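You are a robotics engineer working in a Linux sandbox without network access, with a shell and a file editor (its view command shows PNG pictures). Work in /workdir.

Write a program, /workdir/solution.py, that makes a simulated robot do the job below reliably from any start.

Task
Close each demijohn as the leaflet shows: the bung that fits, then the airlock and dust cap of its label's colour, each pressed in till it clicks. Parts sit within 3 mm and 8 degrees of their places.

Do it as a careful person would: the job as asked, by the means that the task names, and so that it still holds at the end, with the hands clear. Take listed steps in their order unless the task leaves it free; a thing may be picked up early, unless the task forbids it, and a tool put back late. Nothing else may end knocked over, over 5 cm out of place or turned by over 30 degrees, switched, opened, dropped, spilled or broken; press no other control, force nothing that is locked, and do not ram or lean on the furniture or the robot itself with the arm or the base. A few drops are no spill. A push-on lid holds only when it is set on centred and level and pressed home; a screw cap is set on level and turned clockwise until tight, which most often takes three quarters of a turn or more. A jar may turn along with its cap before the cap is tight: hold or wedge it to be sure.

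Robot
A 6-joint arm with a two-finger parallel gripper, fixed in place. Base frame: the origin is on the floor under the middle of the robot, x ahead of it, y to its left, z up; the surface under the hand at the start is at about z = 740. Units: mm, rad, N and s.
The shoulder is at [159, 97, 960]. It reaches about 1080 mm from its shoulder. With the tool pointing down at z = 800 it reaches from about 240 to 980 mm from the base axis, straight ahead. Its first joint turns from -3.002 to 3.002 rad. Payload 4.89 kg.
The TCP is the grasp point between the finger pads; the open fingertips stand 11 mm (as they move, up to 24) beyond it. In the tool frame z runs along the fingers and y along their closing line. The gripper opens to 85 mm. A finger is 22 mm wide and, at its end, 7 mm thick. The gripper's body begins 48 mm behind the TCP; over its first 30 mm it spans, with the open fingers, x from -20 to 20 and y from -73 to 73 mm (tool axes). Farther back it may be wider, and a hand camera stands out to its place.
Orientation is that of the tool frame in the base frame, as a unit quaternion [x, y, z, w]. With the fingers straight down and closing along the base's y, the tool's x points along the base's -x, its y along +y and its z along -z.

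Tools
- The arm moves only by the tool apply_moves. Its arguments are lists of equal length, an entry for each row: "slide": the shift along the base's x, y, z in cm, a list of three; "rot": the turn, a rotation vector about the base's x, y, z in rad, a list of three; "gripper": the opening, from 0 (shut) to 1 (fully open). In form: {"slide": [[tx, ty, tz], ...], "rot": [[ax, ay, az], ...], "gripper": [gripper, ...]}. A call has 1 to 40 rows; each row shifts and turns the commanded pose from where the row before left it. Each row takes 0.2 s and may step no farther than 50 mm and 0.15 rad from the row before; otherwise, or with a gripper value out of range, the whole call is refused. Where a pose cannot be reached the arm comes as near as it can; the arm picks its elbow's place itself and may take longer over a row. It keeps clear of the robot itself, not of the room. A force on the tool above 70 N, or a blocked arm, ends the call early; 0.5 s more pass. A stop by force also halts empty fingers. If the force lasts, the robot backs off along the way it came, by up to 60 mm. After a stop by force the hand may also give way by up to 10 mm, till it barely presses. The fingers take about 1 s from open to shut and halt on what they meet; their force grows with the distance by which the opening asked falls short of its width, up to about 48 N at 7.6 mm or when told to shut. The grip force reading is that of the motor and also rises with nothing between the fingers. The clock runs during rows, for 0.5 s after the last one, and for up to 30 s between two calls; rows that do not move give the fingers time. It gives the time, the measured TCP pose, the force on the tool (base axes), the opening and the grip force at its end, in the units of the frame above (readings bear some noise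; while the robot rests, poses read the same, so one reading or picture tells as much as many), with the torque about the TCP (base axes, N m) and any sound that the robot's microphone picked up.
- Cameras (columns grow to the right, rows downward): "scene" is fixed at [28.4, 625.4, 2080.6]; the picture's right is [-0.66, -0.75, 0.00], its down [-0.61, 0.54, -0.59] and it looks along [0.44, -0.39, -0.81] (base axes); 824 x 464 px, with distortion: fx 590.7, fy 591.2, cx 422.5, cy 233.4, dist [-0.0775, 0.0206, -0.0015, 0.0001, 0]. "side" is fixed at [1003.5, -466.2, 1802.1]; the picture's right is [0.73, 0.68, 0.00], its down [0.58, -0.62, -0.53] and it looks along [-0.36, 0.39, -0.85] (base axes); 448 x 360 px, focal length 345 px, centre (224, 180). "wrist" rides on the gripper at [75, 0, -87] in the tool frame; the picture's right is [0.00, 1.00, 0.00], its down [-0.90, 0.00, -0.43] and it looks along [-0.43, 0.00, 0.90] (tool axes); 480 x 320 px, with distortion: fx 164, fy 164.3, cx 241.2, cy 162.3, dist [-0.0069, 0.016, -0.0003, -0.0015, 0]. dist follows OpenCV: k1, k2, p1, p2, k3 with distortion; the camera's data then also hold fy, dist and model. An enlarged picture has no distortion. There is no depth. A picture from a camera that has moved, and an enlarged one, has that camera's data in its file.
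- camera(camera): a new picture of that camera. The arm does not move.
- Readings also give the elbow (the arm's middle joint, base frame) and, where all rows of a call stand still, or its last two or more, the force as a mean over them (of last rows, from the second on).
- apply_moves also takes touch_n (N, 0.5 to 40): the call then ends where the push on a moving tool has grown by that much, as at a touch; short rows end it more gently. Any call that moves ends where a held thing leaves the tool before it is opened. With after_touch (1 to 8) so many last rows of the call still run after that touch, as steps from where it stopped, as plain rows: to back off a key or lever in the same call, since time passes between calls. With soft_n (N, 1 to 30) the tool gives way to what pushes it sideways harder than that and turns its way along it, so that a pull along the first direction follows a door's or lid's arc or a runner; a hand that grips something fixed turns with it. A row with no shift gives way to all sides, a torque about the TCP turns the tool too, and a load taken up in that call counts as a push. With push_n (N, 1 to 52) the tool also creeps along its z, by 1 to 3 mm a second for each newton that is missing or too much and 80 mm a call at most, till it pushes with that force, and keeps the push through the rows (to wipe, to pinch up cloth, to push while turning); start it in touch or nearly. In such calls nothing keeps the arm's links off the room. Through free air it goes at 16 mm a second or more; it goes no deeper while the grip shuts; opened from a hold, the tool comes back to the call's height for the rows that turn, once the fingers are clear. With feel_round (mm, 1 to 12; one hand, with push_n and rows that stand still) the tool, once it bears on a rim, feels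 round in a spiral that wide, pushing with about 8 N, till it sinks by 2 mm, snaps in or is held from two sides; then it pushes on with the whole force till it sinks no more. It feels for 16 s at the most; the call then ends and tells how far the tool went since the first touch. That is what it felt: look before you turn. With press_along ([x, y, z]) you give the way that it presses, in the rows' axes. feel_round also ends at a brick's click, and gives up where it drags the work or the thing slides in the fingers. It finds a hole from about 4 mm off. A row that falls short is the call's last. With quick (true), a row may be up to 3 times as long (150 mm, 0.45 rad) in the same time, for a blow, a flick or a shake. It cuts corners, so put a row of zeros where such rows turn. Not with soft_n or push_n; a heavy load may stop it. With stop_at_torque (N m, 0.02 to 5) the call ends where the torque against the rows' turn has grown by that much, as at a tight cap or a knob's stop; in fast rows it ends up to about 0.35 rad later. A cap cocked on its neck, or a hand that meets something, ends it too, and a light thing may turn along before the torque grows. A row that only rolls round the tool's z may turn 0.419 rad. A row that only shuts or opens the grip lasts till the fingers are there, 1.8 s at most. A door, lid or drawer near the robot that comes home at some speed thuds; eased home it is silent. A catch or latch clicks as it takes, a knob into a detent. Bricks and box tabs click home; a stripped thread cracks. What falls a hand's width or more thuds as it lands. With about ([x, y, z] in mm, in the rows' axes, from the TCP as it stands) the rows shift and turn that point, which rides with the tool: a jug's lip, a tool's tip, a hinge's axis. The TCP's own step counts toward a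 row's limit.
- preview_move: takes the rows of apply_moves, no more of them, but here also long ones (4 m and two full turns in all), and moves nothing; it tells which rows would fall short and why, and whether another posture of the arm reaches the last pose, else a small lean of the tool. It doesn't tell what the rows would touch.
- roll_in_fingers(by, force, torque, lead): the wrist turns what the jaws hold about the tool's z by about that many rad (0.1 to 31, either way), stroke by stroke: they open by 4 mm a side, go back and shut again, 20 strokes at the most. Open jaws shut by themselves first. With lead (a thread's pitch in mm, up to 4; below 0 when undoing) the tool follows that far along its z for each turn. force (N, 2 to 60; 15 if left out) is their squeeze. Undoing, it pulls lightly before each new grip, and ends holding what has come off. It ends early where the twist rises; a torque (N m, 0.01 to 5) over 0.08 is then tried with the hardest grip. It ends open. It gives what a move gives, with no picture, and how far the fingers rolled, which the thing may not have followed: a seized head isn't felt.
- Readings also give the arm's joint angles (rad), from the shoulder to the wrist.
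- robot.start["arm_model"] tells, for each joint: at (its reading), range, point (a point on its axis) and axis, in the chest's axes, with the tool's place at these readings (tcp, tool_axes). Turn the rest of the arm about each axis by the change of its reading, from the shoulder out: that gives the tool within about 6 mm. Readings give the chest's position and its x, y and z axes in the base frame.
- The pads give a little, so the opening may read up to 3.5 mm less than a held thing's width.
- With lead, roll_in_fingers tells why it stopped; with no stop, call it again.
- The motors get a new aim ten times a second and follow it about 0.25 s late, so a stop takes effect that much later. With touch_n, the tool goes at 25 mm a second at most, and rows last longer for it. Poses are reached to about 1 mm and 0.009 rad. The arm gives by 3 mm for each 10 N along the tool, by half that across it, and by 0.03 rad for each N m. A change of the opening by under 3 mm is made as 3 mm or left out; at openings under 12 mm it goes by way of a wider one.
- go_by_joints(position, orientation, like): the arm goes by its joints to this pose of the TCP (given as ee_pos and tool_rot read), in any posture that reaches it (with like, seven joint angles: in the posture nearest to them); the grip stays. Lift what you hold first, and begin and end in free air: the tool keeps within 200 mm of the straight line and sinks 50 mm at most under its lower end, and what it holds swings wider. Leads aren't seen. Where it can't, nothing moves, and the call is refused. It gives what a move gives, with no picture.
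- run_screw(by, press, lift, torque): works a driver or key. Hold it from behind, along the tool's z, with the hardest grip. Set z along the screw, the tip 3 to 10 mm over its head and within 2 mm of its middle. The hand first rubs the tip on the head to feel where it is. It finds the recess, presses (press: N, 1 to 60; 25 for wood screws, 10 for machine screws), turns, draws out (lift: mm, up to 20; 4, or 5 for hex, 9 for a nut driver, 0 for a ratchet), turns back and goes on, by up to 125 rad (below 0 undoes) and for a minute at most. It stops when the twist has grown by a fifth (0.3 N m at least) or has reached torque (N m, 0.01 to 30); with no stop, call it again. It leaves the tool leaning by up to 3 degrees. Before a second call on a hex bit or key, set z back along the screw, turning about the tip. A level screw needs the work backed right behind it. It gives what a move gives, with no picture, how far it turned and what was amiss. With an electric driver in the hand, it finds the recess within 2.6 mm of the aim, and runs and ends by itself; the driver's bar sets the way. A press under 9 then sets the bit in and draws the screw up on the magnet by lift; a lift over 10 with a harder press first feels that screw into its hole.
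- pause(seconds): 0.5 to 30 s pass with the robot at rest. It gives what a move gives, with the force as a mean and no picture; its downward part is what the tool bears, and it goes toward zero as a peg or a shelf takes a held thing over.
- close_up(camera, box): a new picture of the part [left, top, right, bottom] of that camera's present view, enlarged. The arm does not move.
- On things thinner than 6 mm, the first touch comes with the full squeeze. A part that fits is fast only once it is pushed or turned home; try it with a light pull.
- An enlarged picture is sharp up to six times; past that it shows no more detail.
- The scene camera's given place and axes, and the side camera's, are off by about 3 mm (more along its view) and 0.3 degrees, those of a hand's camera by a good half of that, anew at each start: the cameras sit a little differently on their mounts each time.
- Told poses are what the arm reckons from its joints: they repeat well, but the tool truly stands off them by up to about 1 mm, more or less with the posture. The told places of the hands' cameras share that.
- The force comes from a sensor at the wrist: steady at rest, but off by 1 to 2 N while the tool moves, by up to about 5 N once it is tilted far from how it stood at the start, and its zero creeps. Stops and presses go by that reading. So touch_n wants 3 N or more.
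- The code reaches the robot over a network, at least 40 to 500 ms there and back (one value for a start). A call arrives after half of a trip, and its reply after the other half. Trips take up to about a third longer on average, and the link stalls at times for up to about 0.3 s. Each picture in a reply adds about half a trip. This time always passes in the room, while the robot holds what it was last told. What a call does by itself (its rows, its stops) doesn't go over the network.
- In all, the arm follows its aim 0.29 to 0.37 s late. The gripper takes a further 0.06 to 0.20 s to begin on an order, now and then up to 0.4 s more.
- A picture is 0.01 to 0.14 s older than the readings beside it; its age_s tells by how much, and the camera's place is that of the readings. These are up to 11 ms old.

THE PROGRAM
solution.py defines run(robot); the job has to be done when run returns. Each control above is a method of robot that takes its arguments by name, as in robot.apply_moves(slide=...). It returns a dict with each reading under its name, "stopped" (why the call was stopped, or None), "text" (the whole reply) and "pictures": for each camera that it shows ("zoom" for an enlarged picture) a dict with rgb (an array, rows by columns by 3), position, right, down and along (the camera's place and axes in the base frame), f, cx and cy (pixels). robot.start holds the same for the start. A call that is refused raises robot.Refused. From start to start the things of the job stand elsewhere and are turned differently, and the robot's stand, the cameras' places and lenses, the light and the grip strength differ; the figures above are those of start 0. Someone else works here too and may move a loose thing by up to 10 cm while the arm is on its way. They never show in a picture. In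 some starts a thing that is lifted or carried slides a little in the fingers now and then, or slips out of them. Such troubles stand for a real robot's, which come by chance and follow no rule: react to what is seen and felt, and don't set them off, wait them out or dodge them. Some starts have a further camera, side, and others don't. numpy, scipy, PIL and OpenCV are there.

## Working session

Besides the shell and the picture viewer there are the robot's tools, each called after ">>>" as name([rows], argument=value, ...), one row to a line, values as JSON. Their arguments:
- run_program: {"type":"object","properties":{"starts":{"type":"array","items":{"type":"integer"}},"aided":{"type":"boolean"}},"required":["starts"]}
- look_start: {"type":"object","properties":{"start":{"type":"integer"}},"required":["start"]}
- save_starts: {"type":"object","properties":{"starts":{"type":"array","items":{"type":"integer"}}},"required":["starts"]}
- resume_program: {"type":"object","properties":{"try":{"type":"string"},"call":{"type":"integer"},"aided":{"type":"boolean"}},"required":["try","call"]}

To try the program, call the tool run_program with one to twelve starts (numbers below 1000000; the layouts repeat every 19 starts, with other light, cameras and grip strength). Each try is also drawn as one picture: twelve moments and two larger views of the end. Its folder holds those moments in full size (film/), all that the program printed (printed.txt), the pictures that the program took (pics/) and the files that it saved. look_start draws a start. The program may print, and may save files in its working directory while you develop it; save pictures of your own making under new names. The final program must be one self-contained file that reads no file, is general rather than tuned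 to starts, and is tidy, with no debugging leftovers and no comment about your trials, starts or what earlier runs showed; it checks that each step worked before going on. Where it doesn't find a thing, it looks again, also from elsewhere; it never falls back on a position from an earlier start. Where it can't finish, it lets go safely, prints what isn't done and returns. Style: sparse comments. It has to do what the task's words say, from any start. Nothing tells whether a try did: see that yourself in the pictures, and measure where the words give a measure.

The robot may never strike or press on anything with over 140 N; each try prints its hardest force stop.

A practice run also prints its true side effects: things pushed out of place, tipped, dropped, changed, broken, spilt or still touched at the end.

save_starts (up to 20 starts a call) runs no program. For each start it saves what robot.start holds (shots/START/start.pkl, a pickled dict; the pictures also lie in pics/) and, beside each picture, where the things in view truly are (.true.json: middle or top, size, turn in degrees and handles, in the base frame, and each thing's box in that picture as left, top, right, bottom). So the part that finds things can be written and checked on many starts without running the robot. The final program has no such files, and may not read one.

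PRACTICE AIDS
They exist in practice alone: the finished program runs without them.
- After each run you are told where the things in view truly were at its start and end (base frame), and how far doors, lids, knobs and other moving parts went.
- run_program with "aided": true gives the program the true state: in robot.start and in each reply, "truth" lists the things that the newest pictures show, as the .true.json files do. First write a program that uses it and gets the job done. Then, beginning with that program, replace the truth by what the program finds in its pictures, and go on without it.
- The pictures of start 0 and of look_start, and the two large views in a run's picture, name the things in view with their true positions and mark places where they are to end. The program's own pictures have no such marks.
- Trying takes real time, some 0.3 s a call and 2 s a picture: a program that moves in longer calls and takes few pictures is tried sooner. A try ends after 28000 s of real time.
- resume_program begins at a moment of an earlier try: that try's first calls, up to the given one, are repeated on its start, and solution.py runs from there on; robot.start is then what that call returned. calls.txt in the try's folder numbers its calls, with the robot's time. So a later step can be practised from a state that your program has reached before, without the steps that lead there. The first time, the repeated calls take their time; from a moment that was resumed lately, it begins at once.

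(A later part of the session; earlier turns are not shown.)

View /workdir/my/scene_0.png

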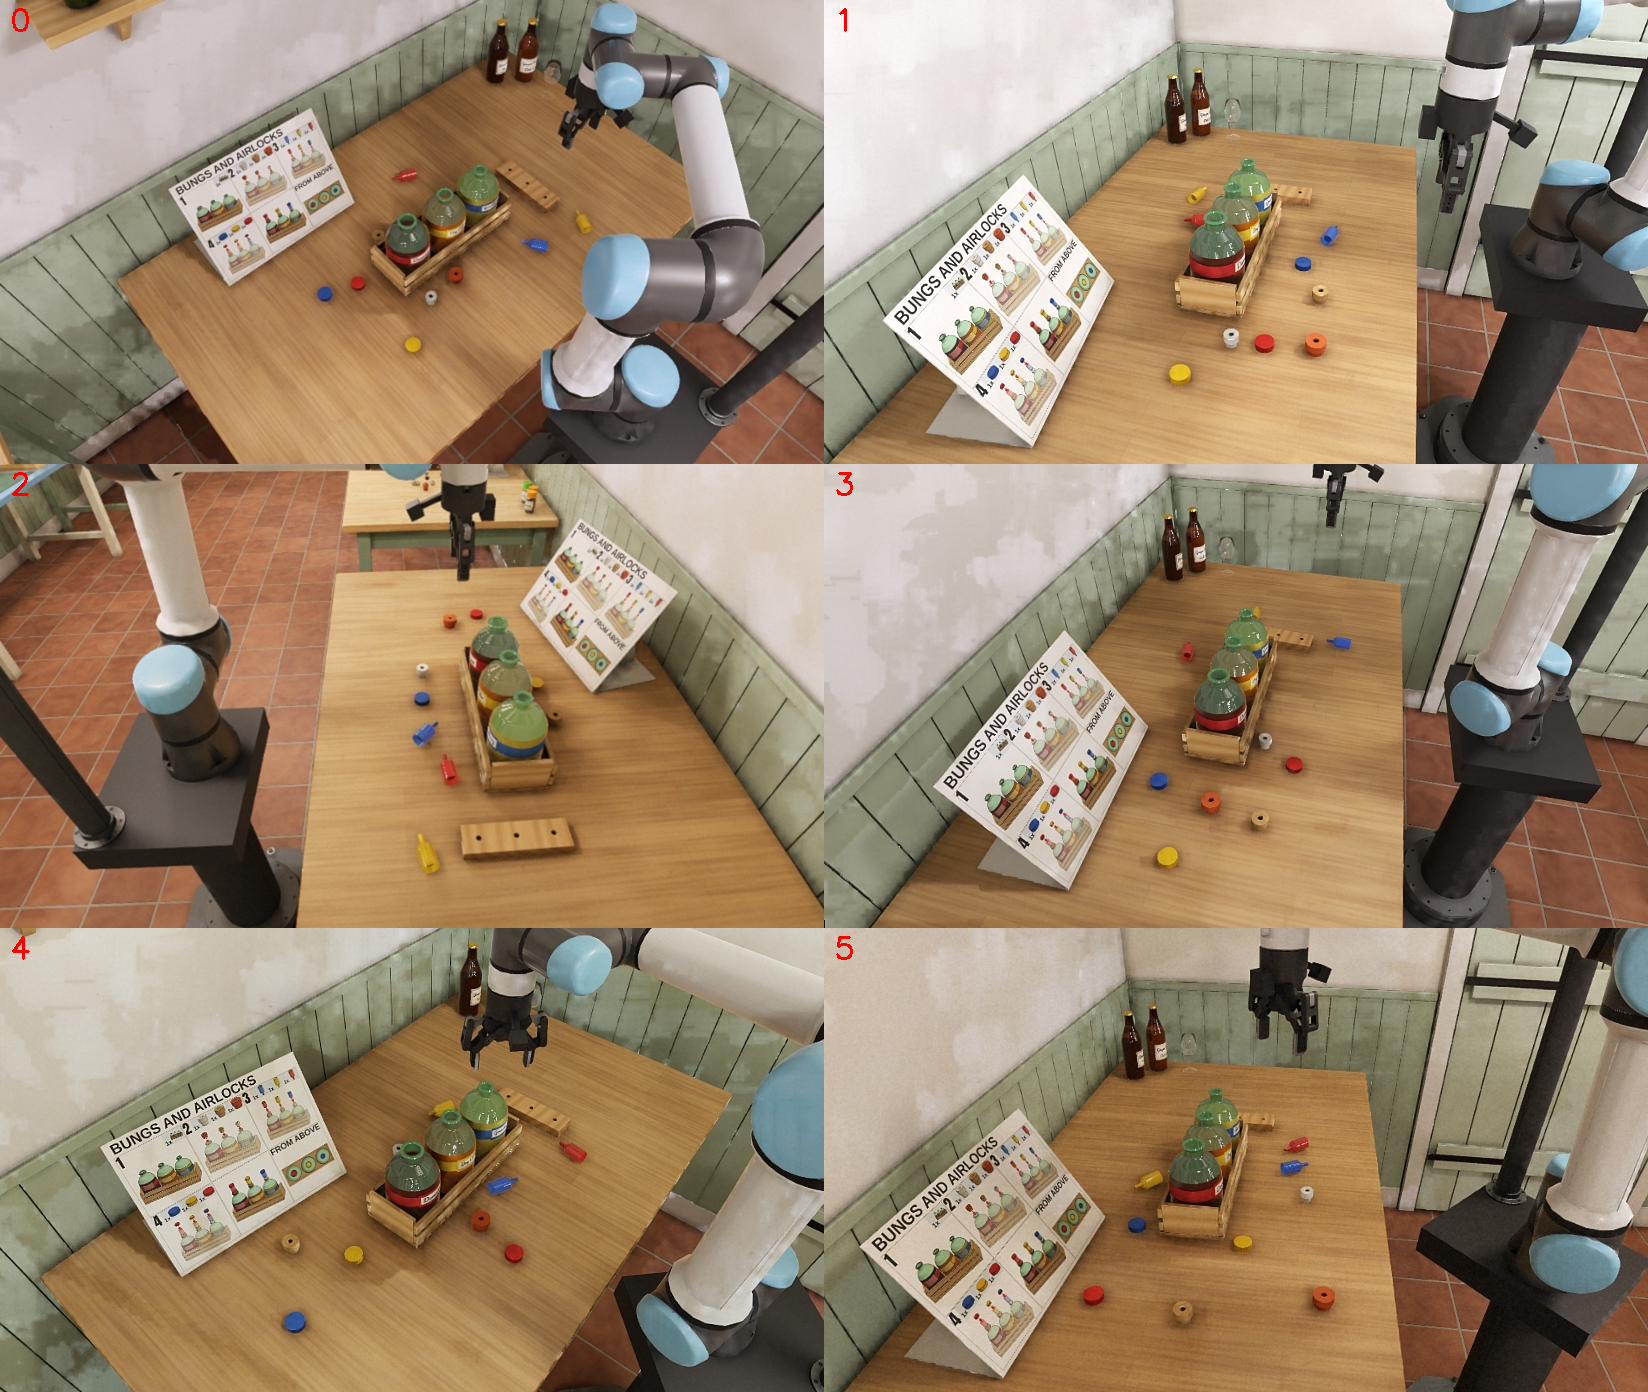

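View /workdir/my/scene_6.png

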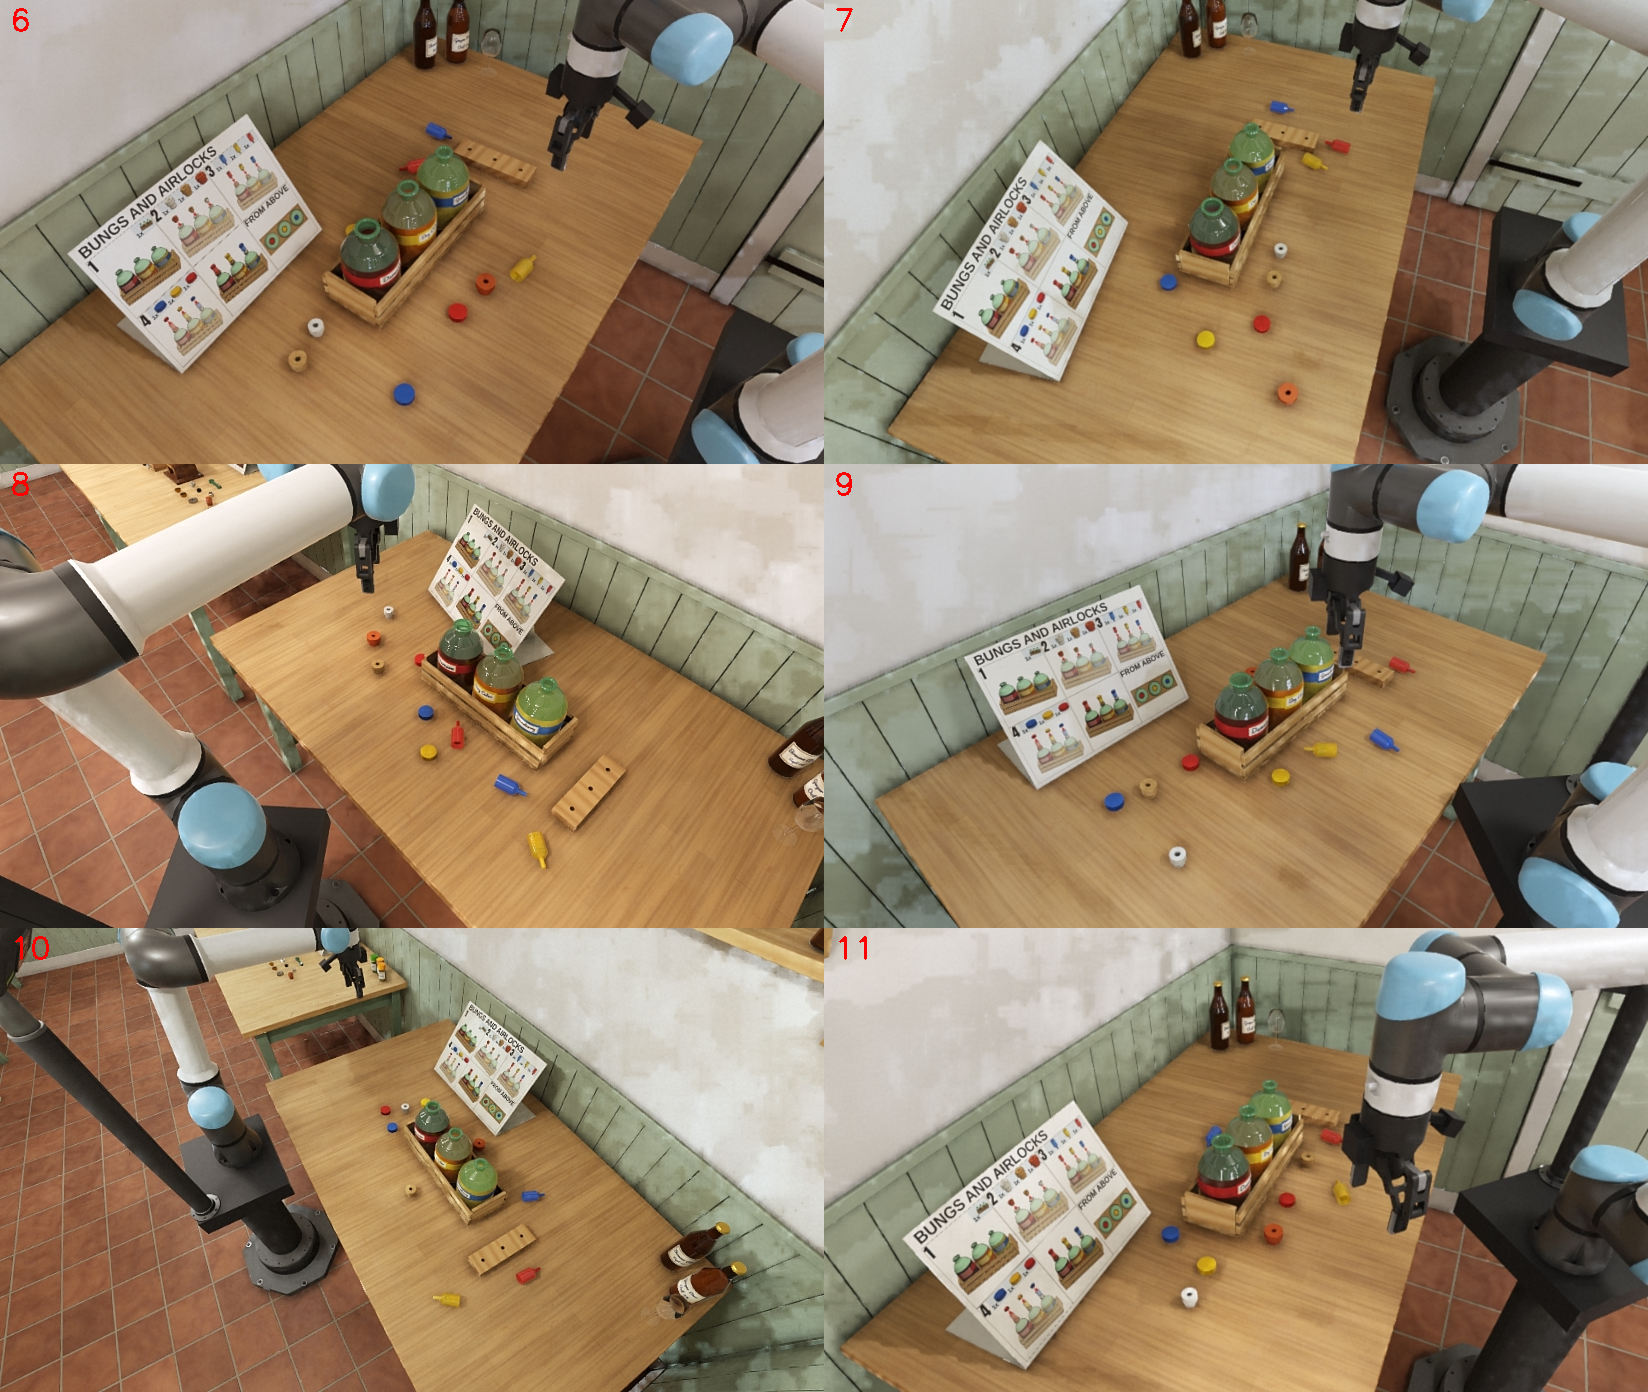

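View /workdir/my/scene_12.png

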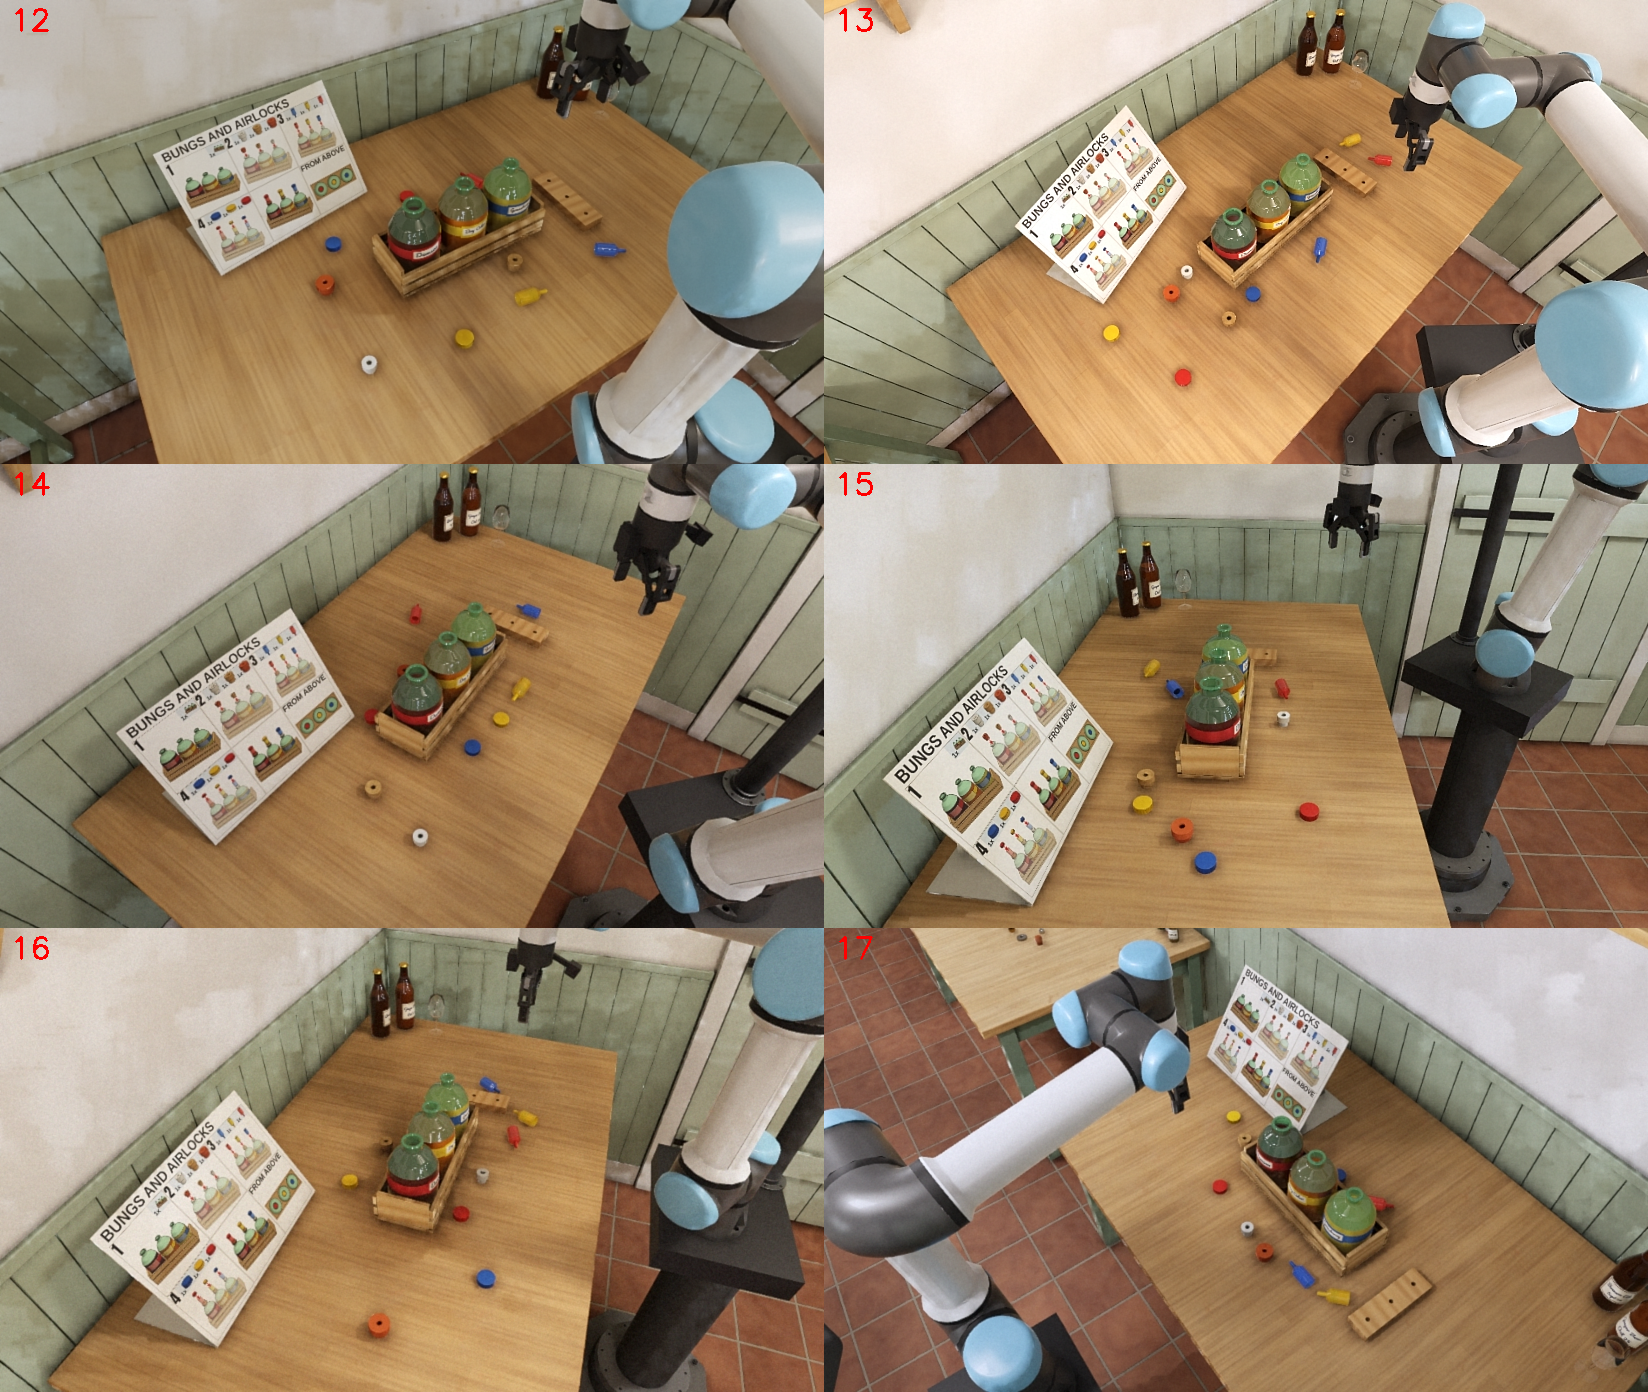

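```bash
cd /workdir; cat > solution.py <<'EOF'
import numpy as np, cv2, pickle
from scipy.spatial.transform import Rotation as Rot

def save(name, r):
    for k,p in r['pictures'].items():
        cv2.imwrite(f'{name}_{k}.png', p['rgb'][:,:,::-1])
    pickle.dump(r, open(name+'.pkl','wb'))

def run(robot):
    r = robot.close_up(camera='scene', box=[50,170,290,420]); save('leaf', r); print(r['text'], {k:(v['rgb'].shape) for k,v in r['pictures'].items()})
    r = robot.close_up(camera='scene', box=[330,140,470,330]); save('carrier', r); print(r['text'])
    r = robot.apply_moves(slide=[[0,0,0]], rot=[[0,0,0]], gripper=[1]); print(r['text'], r.keys(), list(r['pictures']))
    print([a for a in dir(robot) if not a.startswith('__')])
    r = robot.preview_move(slide=[[50,0,-30]], rot=[[0,0,0]], gripper=[1]); print(r)
    r = robot.preview_move(slide=[[80,0,-30]], rot=[[0,0,0]], gripper=[1]); print(r)
    r = robot.preview_move(slide=[[10,0,0],[0,0,0]], rot=[[0,0,0],[0,0,3.1]], gripper=[1,1]); print(r)
    r = robot.pause(seconds=0.5); print(r)
EOF
```

```text
(no output)
```

>>> run_program(starts=[15], aided=true)

```text
start 15: the program ran to its end; ended at 3 s after 7 calls; force stops 0; side effects: none; picture: runs/002_start15/film.png
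truly, at the start (base frame, mm): rubber bung middle [939.0, -159.0, 755.0], turned 32.0 degrees; cork bung middle [916.0, -319.0, 755.0], turned -85.0 degrees; silicone bung middle [558.0, -282.0, 755.0], turned -77.0 degrees; red airlock middle [469.0, -371.0, 756.0], turned -32.0 degrees; yellow airlock middle [676.0, -686.0, 756.0], turned -55.0 degrees; blue airlock middle [675.0, -576.0, 756.0], turned 170.0 degrees; red dust cap middle [723.0, -45.0, 747.0], turned -75.0 degrees; yellow dust cap middle [955.0, -271.0, 747.0], turned -140.0 degrees; blue dust cap middle [946.0, -82.0, 747.0], turned -45.0 degrees; airlock block middle [428.0, -583.0, 752.0], turned -135.0 degrees
truly, at the end (base frame, mm): rubber bung middle [939.0, -159.0, 755.0], turned 32.0 degrees; cork bung middle [916.0, -319.0, 755.0], turned -85.0 degrees; silicone bung middle [558.0, -282.0, 755.0], turned -77.0 degrees; red airlock middle [469.0, -371.0, 756.0], turned -32.0 degrees; yellow airlock middle [676.0, -686.0, 756.0], turned -55.0 degrees; blue airlock middle [675.0, -576.0, 756.0], turned 170.0 degrees; red dust cap middle [723.0, -45.0, 747.0], turned -75.0 degrees; yellow dust cap middle [955.0, -271.0, 747.0], turned -140.0 degrees; blue dust cap middle [946.0, -82.0, 747.0], turned -45.0 degrees; airlock block middle [428.0, -583.0, 752.0], turned -135.0 degrees
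0, 754.0]}, {'name': 'airlock block', 'centre': [428.0, -583.0, 752.0], 'size': [60.0, 200.0, 24.0], 'yaw': -135.0, 'tilt': 0, 'foot_top_z': [740.0, 764.0]}], 'pictures': {}}
{'stopped': None, 'text': 'time: 2.5\nee_pos: [298.8, -346.4, 1101.6]\ntool_rot: [-0.001, 1.0, 0.0, 0.0]\nforce: [-0.2, 0.1, -0.1]\nmean force: [0.06, 0.03, -0.01]\nft_torque: [-0.02, -0.03, 0.01]\nfinger_gap: 85.3\nfinger_force: 0.0\njoint angles: [-1.292, -0.218, 0.0, 1.868, 1.651, 1.571, -1.292]\nelbow: [41.1, 90.1, 1375.0]\nchest position: [-0.1, -0.0, 960.0]\nchest axes: [[1.0, 0.0, 0.0], [0.0, 1.0, 0.0], [0.0, 0.0, 1.0]]', 'time': 2.5, 'ee_pos': [298.8, -346.4, 1101.6], 'tool_rot': [-0.001, 1.0, 0.0, 0.0], 'force': [-0.2, 0.1, -0.1], 'mean force': [0.06, 0.03, -0.01], 'ft_torque': [-0.02, -0.03, 0.01], 'finger_gap': 85.3, 'finger_force': 0.0, 'joint angles': [-1.292, -0.218, 0.0, 1.868, 1.651, 1.571, -1.292], 'elbow': [41.1, 90.1, 1375.0], 'chest position': [-0.1, -0.0, 960.0], 'chest axes': [[1.0, 0.0, 0.0], [0.0, 1.0, 0.0], [0.0, 0.0, 1.0]], 'truth': [{'name': 'rubber bung', 'centre': [939.0, -159.0, 755.0], 'size': [40.0, 38.0, 30.0], 'yaw': 32.0, 'tilt': 0, 'foot_top_z': [740.0, 770.0]}, {'name': 'cork bung', 'centre': [916.0, -319.0, 755.0], 'size': [35.0, 33.0, 30.0], 'yaw': -85.0, 'tilt': 0, 'foot_top_z': [740.0, 770.0]}, {'name': 'silicone bung', 'centre': [558.0, -282.0, 755.0], 'size': [29.0, 28.0, 30.0], 'yaw': -77.0, 'tilt': 0, 'foot_top_z': [740.0, 770.0]}, {'name': 'red airlock', 'centre': [469.0, -371.0, 756.0], 'size': [32.0, 31.0, 70.0], 'yaw': -32.0, 'tilt': 90, 'foot_top_z': [740.0, 771.0]}, {'name': 'yellow airlock', 'centre': [676.0, -686.0, 756.0], 'size': [32.0, 31.0, 70.0], 'yaw': -55.0, 'tilt': 90, 'foot_top_z': [740.0, 771.0]}, {'name': 'blue airlock', 'centre': [675.0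, -576.0, 756.0], 'size': [32.0, 31.0, 70.0], 'yaw': 170.0, 'tilt': 90, 'foot_top_z': [740.0, 771.0]}, {'name': 'red dust cap', 'centre': [723.0, -45.0, 747.0], 'size': [38.0, 38.0, 14.0], 'yaw': -75.0, 'tilt': 0, 'foot_top_z': [740.0, 754.0]}, {'name': 'yellow dust cap', 'centre': [955.0, -271.0, 747.0], 'size': [38.0, 38.0, 14.0], 'yaw': -140.0, 'tilt': 0, 'foot_top_z': [740.0, 754.0]}, {'name': 'blue dust cap', 'centre': [946.0, -82.0, 747.0], 'size': [38.0, 38.0, 14.0], 'yaw': -45.0, 'tilt': 0, 'foot_top_z': [740.0, 754.0]}, {'name': 'airlock block', 'centre': [428.0, -583.0, 752.0], 'size': [60.0, 200.0, 24.0], 'yaw': -135.0, 'tilt': 0, 'foot_top_z': [740.0, 764.0]}], 'pictures': {}}
```

```bash
cd /workdir; ls -R runs | head -60; cut -c1-700 runs/002_start15/printed.txt | grep -v '^\(ee_pos\|tool_rot\|force\|ft_\|finger\|joint\|elbow\|chest\)'; cat runs/002_start15/calls.txt
```

```text
runs:
002_start15

runs/002_start15:
calls.txt
carrier.pkl
carrier_zoom.png
film
film.png
leaf.pkl
leaf_zoom.png
pics
printed.txt
solution.py

runs/002_start15/film:
00_0s.png
01_0s.png
02_0s.png
03_0s.png
04_0s.png
05_0s.png
06_3s.png
07_3s.png
08_3s.png
09_3s.png
10_3s.png
11_3s.png

runs/002_start15/pics:
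000_scene.json
000_scene.png
000_side.json
000_side.png
000_wrist.json
000_wrist.png
001_zoom.json
001_zoom.png
002_zoom.json
002_zoom.png
1.75 times; it has an f, cx and cy of its own {'zoom': (460, 824, 3)}
2.41 times; it has an f, cx and cy of its own
time: 1.2
mean force: [0.01, 0.04, 0.0]
['Refused', '_answer', '_n', 'start']
{'stopped': None, 'text': 'every row is in reach', 'every row is in reach': '', 'truth': [{'name': 'rubber bung', 'centre': [939.0, -159.0, 755.0], 'size': [40.0, 38.0, 30.0], 'yaw': 32.0, 'tilt': 0, 'foot_top_z': [740.0, 770.0]}, {'name': 'cork bung', 'centre': [916.0, -319.0, 755.0], 'size': [35.0, 33.0, 30.0], 'yaw': -85.0, 'tilt': 0, 'foot_top_z': [740.0, 770.0]}, {'name': 'silicone bung', 'centre': [558.0, -282.0, 755.0], 'size': [29.0, 28.0, 30.0], 'yaw': -77.0, 'tilt': 0, 'foot_top_z': [740.0, 770.0]}, {'name': 'red airlock', 'centre': [469.0, -371.0, 756.0], 'size': [32.0, 31.0, 70.0], 'yaw': -32.0, 'tilt': 90, 'foot_top_z': [740.0, 771.0]}, {'name': 'yellow airlock', 'centre': [676.
{'stopped': None, 'text': 'would fall short: row 1 (row 1: joint 3 at its end (1 is at the shoulder); short by 207.0 mm and 0.0 rad; no clear posture reaches the last pose from here)', 'would fall short': 'row 1 (row 1: joint 3 at its end (1 is at the shoulder); short by 207.0 mm and 0.0 rad; no clear posture reaches the last pose from here)', 'truth': [{'name': 'rubber bung', 'centre': [939.0, -159.0, 755.0], 'size': [40.0, 38.0, 30.0], 'yaw': 32.0, 'tilt': 0, 'foot_top_z': [740.0, 770.0]}, {'name': 'cork bung', 'centre': [916.0, -319.0, 755.0], 'size': [35.0, 33.0, 30.0], 'yaw': -85.0, 'tilt': 0, 'foot_top_z': [740.0, 770.0]}, {'name': 'silicone bung', 'centre': [558.0, -282.0, 755.0], 'si
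{'stopped': None, 'text': 'would fall short: row 2 (row 2: joint 6 at its end (1 is at the shoulder); short by 1.0 mm and 1.117 rad; another posture of the arm reaches the last pose)', 'would fall short': 'row 2 (row 2: joint 6 at its end (1 is at the shoulder); short by 1.0 mm and 1.117 rad; another posture of the arm reaches the last pose)', 'truth': [{'name': 'rubber bung', 'centre': [939.0, -159.0, 755.0], 'size': [40.0, 38.0, 30.0], 'yaw': 32.0, 'tilt': 0, 'foot_top_z': [740.0, 770.0]}, {'name': 'cork bung', 'centre': [916.0, -319.0, 755.0], 'size': [35.0, 33.0, 30.0], 'yaw': -85.0, 'tilt': 0, 'foot_top_z': [740.0, 770.0]}, {'name': 'silicone bung', 'centre': [558.0, -282.0, 755.0], 'si
{'stopped': None, 'text': 'time: 2.5\nee_pos: [298.8, -346.4, 1101.6]\ntool_rot: [-0.001, 1.0, 0.0, 0.0]\nforce: [-0.2, 0.1, -0.1]\nmean force: [0.06, 0.03, -0.01]\nft_torque: [-0.02, -0.03, 0.01]\nfinger_gap: 85.3\nfinger_force: 0.0\njoint angles: [-1.292, -0.218, 0.0, 1.868, 1.651, 1.571, -1.292]\nelbow: [41.1, 90.1, 1375.0]\nchest position: [-0.1, -0.0, 960.0]\nchest axes: [[1.0, 0.0, 0.0], [0.0, 1.0, 0.0], [0.0, 0.0, 1.0]]', 'time': 2.5, 'ee_pos': [298.8, -346.4, 1101.6], 'tool_rot': [-0.001, 1.0, 0.0, 0.0], 'force': [-0.2, 0.1, -0.1], 'mean force': [0.06, 0.03, -0.01], 'ft_torque': [-0.02, -0.03, 0.01], 'finger_gap': 85.3, 'finger_force': 0.0, 'joint angles': [-1.292, -0.218, 0.0, 1.868
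1 0.1 s close_up
2 0.2 s close_up
3 1.2 s apply_moves
4 1.3 s preview_move
5 1.3 s preview_move
6 1.4 s preview_move
7 2.5 s pause
```

View /workdir/runs/002_start15/leaf_zoom.png

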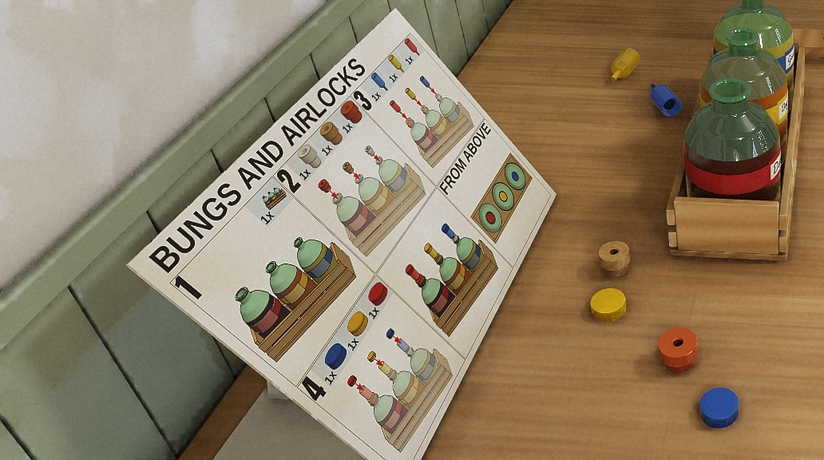

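View /workdir/runs/002_start15/film.png

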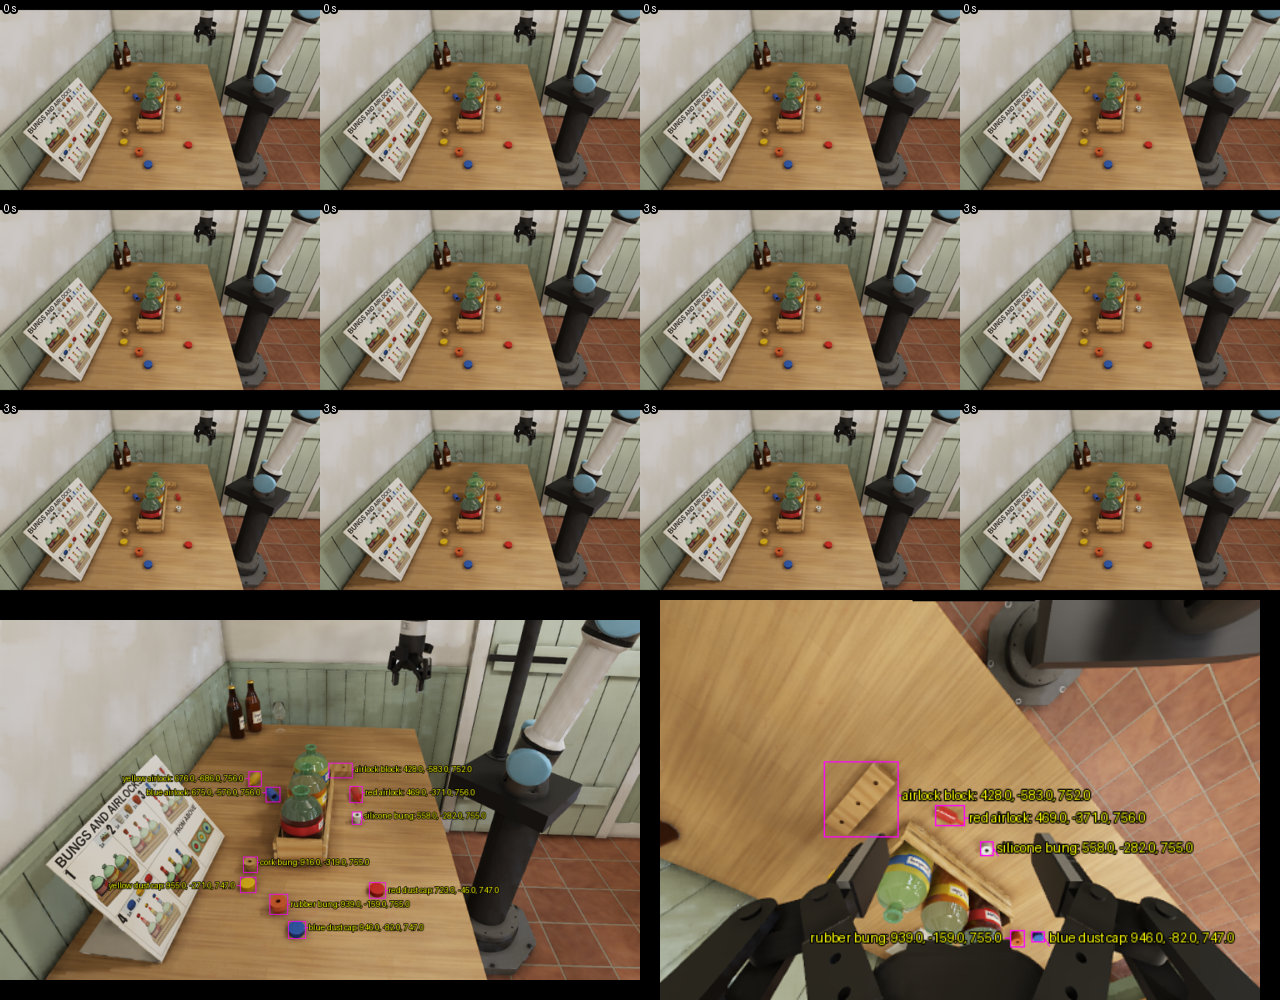

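```bash
cd /workdir; grep -a 'dict_keys' runs/002_start15/printed.txt | cut -c1-600; cat runs/002_start15/pics/001_zoom.json; echo; python3 -c "
import pickle
s=pickle.load(open('runs/002_start15/leaf.pkl','rb'))
print(s.keys()); print(s['text']); print({k:v for k,v in s['pictures']['zoom'].items() if k!='rgb'})
"; pip list 2>/dev/null | head -50
```

```text
chest axes: [[1.0, 0.0, 0.0], [0.0, 1.0, 0.0], [0.0, 0.0, 1.0]] dict_keys(['stopped', 'text', 'time', 'ee_pos', 'tool_rot', 'force', 'mean force', 'ft_torque', 'finger_gap', 'finger_force', 'joint angles', 'elbow', "joints allow a turn about the tool's z of", 'chest position', 'chest axes', 'truth', 'pictures']) []
{"position": [1258.8, 378.5, 1465.3], "right": [-0.7511, 0.6602, 0.0], "down": [0.3684, 0.4191, -0.8298], "along": [-0.5478, -0.6233, -0.558], "f": 875.7, "cx": 791.7, "cy": 114.9, "age_s": 0.074}
dict_keys(['stopped', 'text', '1.75 times; it has an f, cx and cy of its own', 'truth', 'pictures'])
1.75 times; it has an f, cx and cy of its own
{'position': array([1258.8,  378.5, 1465.3]), 'right': array([-0.7511,  0.6602,  0.    ]), 'down': array([ 0.3684,  0.4191, -0.8298]), 'along': array([-0.5478, -0.6233, -0.558 ]), 'f': 875.7, 'cx': 791.7, 'cy': 114.9, 'age_s': 0.074}
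```

```bash
mkdir -p /workdir/dev; cd /workdir/dev; cat > x_lib.py <<'EOF'
import numpy as np, cv2, pickle
from scipy.spatial.transform import Rotation as Rot
np.set_printoptions(precision=2, suppress=True, linewidth=160)
R0 = np.diag([-1., 1, -1])
def rz(a): return Rot.from_rotvec([0,0,a]).as_matrix()
def ry(a): return Rot.from_rotvec([0,a,0]).as_matrix()
def rx(a): return Rot.from_rotvec([a,0,0]).as_matrix()
def save(name, r):
    for k,p in r['pictures'].items():
        cv2.imwrite(f'{name}.png', p['rgb'][:,:,::-1])
    pickle.dump(r, open(name+'.pkl','wb'))
def project(c, P):
    d = np.asarray(P,float)-c['position']; z = d@c['along']
    return np.stack([c['cx']+c['f']*(d@c['right'])/z, c['cy']+c['f']*(d@c['down'])/z],-1)
class X:
    def __init__(s, robot):
        s.robot=robot; s.g=1.; s.take(robot.start); s.truth={t['name']:t for t in robot.start.get('truth',[])}
    def take(s,r):
        s.r=r; s.p=np.array(r['ee_pos']); s.R=Rot.from_quat(r['tool_rot']).as_matrix()
        for t in r.get('truth',[]):
            if hasattr(s,'truth'): s.truth[t['name']]=t
    def show(s,tag=''):
        r=s.r
        extra={k:v for k,v in r.items() if k not in ('stopped','text','time','ee_pos','tool_rot','force','mean force','ft_torque','finger_gap','finger_force','joint angles','elbow',"joints allow a turn about the tool's z of",'chest position','chest axes','truth','pictures')}
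        print(tag,'t',r['time'],'p',s.p,'F',r.get('mean force',r['force']),'T',r['ft_torque'],'gap',r['finger_gap'],r['finger_force'],'stop',r['stopped'],extra)
    def go(s,p=None,R=None,g=None,step=30,rest=1,**kw):
        p=s.p if p is None else np.array(p,float); R=s.R if R is None else R
        if g is not None: s.g=g
        d=p-s.p; w=Rot.from_matrix(R@s.R.T).as_rotvec()
        n=int(max(1,np.ceil(np.linalg.norm(d)/step),np.ceil(np.linalg.norm(w)/0.12)))
        sl=[(d/n/10).tolist()]*n+[[0,0,0]]*rest; ro=[(w/n).tolist()]*n+[[0,0,0]]*rest
        for i in range(0,len(sl),40):
            s.take(s.robot.apply_moves(slide=sl[i:i+40],rot=ro[i:i+40],gripper=[s.g]*len(sl[i:i+40]),**kw))
            if s.r['stopped']: break
        return s.r
    def grip(s,g,n=3):
        s.g=g
        s.take(s.robot.apply_moves(slide=[[0,0,0]]*n,rot=[[0,0,0]]*n,gripper=[g]*n))
    def cam(s):
        return dict(position=s.p+s.R@[75.3,0,-87.7],right=s.R@[0,1,0],down=s.R@[-.9,0,-.435],along=s.R@[-.435,0,.9],f=164,cx=241,cy=162)
    def zoom(s,name,P,z=6):
        u,v=project(s.cam(),P); a,b=240/z,160/z
        r=s.robot.close_up(camera='wrist',box=[int(u-a),int(v-b),int(u+a),int(v+b)]); save(name,r)
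        for t in r.get('truth',[]): s.truth[t['name']]=t
        return r
    def pic(s,name,cam='wrist'):
        r=s.robot.camera(camera=cam); save(name,r)
        for t in r.get('truth',[]): s.truth[t['name']]=t
        return r
    def ext(s,name,P,cam='scene',z=6):
        c=s.robot.start['pictures'][cam]; h,w=c['rgb'].shape[:2]
        u,v=project(c,P); a,b=w/2/z,h/2/z
        r=s.robot.close_up(camera=cam,box=[int(u-a),int(v-b),int(u+a),int(v+b)]); save(name,r)
        for t in r.get('truth',[]): s.truth[t['name']]=t
        return r
EOF
cat > e1.py <<'EOF'
def run(robot):
    x=X(robot)
    T=x.truth
    for n in ['rubber bung','silicone bung','blue dust cap','red airlock']:
        c=np.array(T[n]['centre'])
        x.go([x.p[0],x.p[1],1050],R0); x.go([c[0],c[1],1050],R0); x.show('above')
        x.go(c+[0,0,70],R0); x.show(n); print('   aim',c+[0,0,70])
        x.zoom(n.replace(' ','_'),c,4 if 'air' in n else 6)
    x.pic('w_airlock')
    x.go([x.p[0],x.p[1],1050],R0)
    for k,y in enumerate([120,0,-120]):
        x.go([695,y,1010],R0); x.show('neck')
        x.zoom(f'neck{k}',[695,y,936],5)
    x.pic('w_neck')
    x.go([665,-310,1010],R0); x.go([665,-310,880],R0); x.zoom('block',[665,-310,764],2)
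    for g in [0.8,0.6,0.45,0.3,0.0]:
        x.grip(g); x.show(f'g{g}')
    x.pic('w_shut')
    x.ext('leaf',[900,450,850],z=2)
EOF
cat x_lib.py e1.py > ../solution.py
cat > mont.py <<'EOF'
import sys,cv2,numpy as np
out,cols,w=sys.argv[1],int(sys.argv[2]),int(sys.argv[3])
ims=[]
for f in sys.argv[4:]:
    im=cv2.imread(f)
    if im is None: continue
    im=cv2.resize(im,(w,int(im.shape[0]*w/im.shape[1])),interpolation=cv2.INTER_AREA)
    cv2.putText(im,f.split('/')[-1][:-4],(4,14),0,0.45,(255,0,255),1)
    ims.append(im)
h=max(i.shape[0] for i in ims)
ims=[np.pad(i,((0,h-i.shape[0]),(0,0),(0,0))) for i in ims]
while len(ims)%cols: ims.append(ims[0]*0)
cv2.imwrite(out,np.vstack([np.hstack(ims[i:i+cols]) for i in range(0,len(ims),cols)]))
EOF
```

```text
(no output)
```

>>> run_program(starts=[16], aided=true)

```text
start 16: the program ran to its end; ended at 64 s after 35 calls; force stops 0; side effects: none; picture: runs/003_start16/film.png
truly, at the start (base frame, mm): rubber bung middle [646.0, 450.0, 755.0], turned -18.0 degrees; cork bung middle [827.0, -33.0, 755.0], turned 13.0 degrees; silicone bung middle [563.0, -1.0, 755.0], turned 138.0 degrees; red airlock middle [517.0, -167.0, 756.0], turned 19.0 degrees; yellow airlock middle [509.0, -271.0, 756.0], turned -115.0 degrees; blue airlock middle [629.0, -382.0, 756.0], turned 56.0 degrees; red dust cap middle [580.0, 124.0, 747.0], turned 145.0 degrees; yellow dust cap middle [863.0, 112.0, 747.0], turned 13.0 degrees; blue dust cap middle [485.0, 277.0, 747.0], turned -102.0 degrees; demijohn carrier middle [695.0, 0.0, 838.0], turned -90.0 degrees; airlock block middle [665.0, -310.0, 752.0], turned -90.0 degrees
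truly, at the end (base frame, mm): rubber bung middle [646.0, 450.0, 755.0], turned -18.0 degrees; cork bung middle [827.0, -33.0, 755.0], turned 13.0 degrees; silicone bung middle [563.0, -1.0, 755.0], turned 138.0 degrees; red airlock middle [517.0, -167.0, 756.0], turned 19.0 degrees; yellow airlock middle [509.0, -271.0, 756.0], turned -115.0 degrees; blue airlock middle [629.0, -382.0, 756.0], turned 56.0 degrees; red dust cap middle [580.0, 124.0, 747.0], turned 145.0 degrees; yellow dust cap middle [863.0, 112.0, 747.0], turned 13.0 degrees; blue dust cap middle [485.0, 277.0, 747.0], turned -102.0 degrees; airlock block middle [665.0, -310.0, 752.0], turned -90.0 degrees; demijohn carrier middle [695.0, 0.0, 838.0], turned -90.0 degrees; sherry glass middle [895.0, -670.0, 806.0], turned -58.0 degrees
above t 7.1 p [ 646.1  449.5 1049.6] F [0.3, -0.1, 0.3] T [0.02, 0.01, 0.01] gap 85.3 0.1 stop None {}
rubber bung t 9.7 p [646.4 449.7 824.8] F [0.0, -0.1, 0.6] T [0.01, -0.02, 0.0] gap 85.3 0.0 stop None {}
   aim [646. 450. 825.]
above t 17.0 p [ 562.7   -1.7 1048.7] F [-0.1, 0.3, 0.7] T [-0.05, -0.03, -0.01] gap 85.3 0.0 stop None {}
silicone bung t 19.6 p [563.    0.  825.3] F [0.2, -0.1, 0.4] T [0.01, 0.0, 0.01] gap 85.3 0.1 stop None {}
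   aim [563.  -1. 825.]
above t 25.5 p [ 484.5  277.6 1049.6] F [-0.1, 0.1, 0.1] T [-0.01, -0.04, 0.0] gap 85.3 0.1 stop None {}
blue dust cap t 28.1 p [485.5 276.8 816.7] F [-0.1, -0.2, 0.4] T [0.03, -0.03, 0.02] gap 85.3 0.1 stop None {}
   aim [485. 277. 817.]
above t 35.0 p [ 517.  -167.8 1049.1] F [-0.1, 0.5, 0.3] T [-0.07, -0.01, 0.0] gap 85.3 0.1 stop None {}
red airlock t 37.7 p [ 517.4 -166.6  825.9] F [-0.1, 0.0, 0.5] T [0.0, -0.03, 0.01] gap 85.3 0.1 stop None {}
   aim [ 517. -167.  826.]
neck t 44.3 p [ 695.8  119.5 1009. ] F [0.1, -0.2, 0.5] T [0.04, -0.01, 0.01] gap 85.3 0.1 stop None {}
neck t 46.5 p [ 695.1   -0.4 1009.8] F [0.1, 0.8, 0.6] T [-0.11, 0.01, -0.01] gap 85.3 0.1 stop None {}
neck t 48.6 p [ 695.3 -120.  1010.6] F [0.0, 0.6, 0.2] T [-0.08, 0.0, 0.01] gap 85.3 0.0 stop None {}
g0.8 t 55.8 p [ 664.8 -309.3  879.4] F [0.07, 0.05, 0.74] T [-0.01, -0.01, 0.0] gap 68.3 0.0 stop None {}
g0.6 t 57.5 p [ 664.8 -309.3  879.4] F [0.11, 0.06, 0.76] T [0.02, 0.0, 0.01] gap 51.3 0.0 stop None {}
g0.45 t 59.5 p [ 664.8 -309.3  879.4] F [0.09, 0.04, 0.79] T [0.01, -0.01, 0.01] gap 38.3 0.1 stop None {}
g0.3 t 61.3 p [ 664.8 -309.3  879.4] F [0.1, 0.05, 0.79] T [0.01, -0.03, 0.01] gap 25.1 0.1 stop None {}
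g0.0 t 63.1 p [ 664.8 -309.3  879.4] F [0.1, 0.02, 0.76] T [0.02, 0.0, 0.01] gap 0.0 35.9 stop None {}
```

```bash
cd /workdir/runs/003_start16; python3 ../../dev/mont.py ../../my/m.png 3 480 rubber_bung.png silicone_bung.png blue_dust_cap.png red_airlock.png neck0.png neck1.png neck2.png w_neck.png block.png w_airlock.png w_shut.png; python3 -c "
import pickle
for n in ['rubber_bung','neck0','block']:
    s=pickle.load(open(n+'.pkl','rb'))
    print({k:(v if k!='rgb' else v.shape) for k,v in s['pictures']['zoom'].items()})
"
```

```text
{'position': array([570.6, 449.1, 913.1]), 'right': array([-8.0e-04,  1.0e+00,  6.4e-03]), 'down': array([ 0.9025, -0.0019,  0.4308]), 'along': array([ 0.4308,  0.0062, -0.9024]), 'f': 983.5, 'cx': 246.9, 'cy': 170.7, 'age_s': 0.024, 'rgb': (320, 480, 3)}
{'position': array([ 620.3,  119.4, 1096.8]), 'right': array([-0.0016,  1.    , -0.003 ]), 'down': array([0.9024, 0.0027, 0.4309]), 'along': array([ 0.4309, -0.0019, -0.9024]), 'f': 819.4, 'cx': 240.5, 'cy': 176.3, 'age_s': 0.045, 'rgb': (320, 480, 3)}
{'position': array([ 589. , -309.6,  967.3]), 'right': array([-1.7e-03,  1.0e+00,  5.0e-04]), 'down': array([0.902 , 0.0013, 0.4317]), 'along': array([ 0.4317,  0.0011, -0.902 ]), 'f': 328.4, 'cx': 241.5, 'cy': 192.5, 'age_s': 0.021, 'rgb': (320, 480, 3)}
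```

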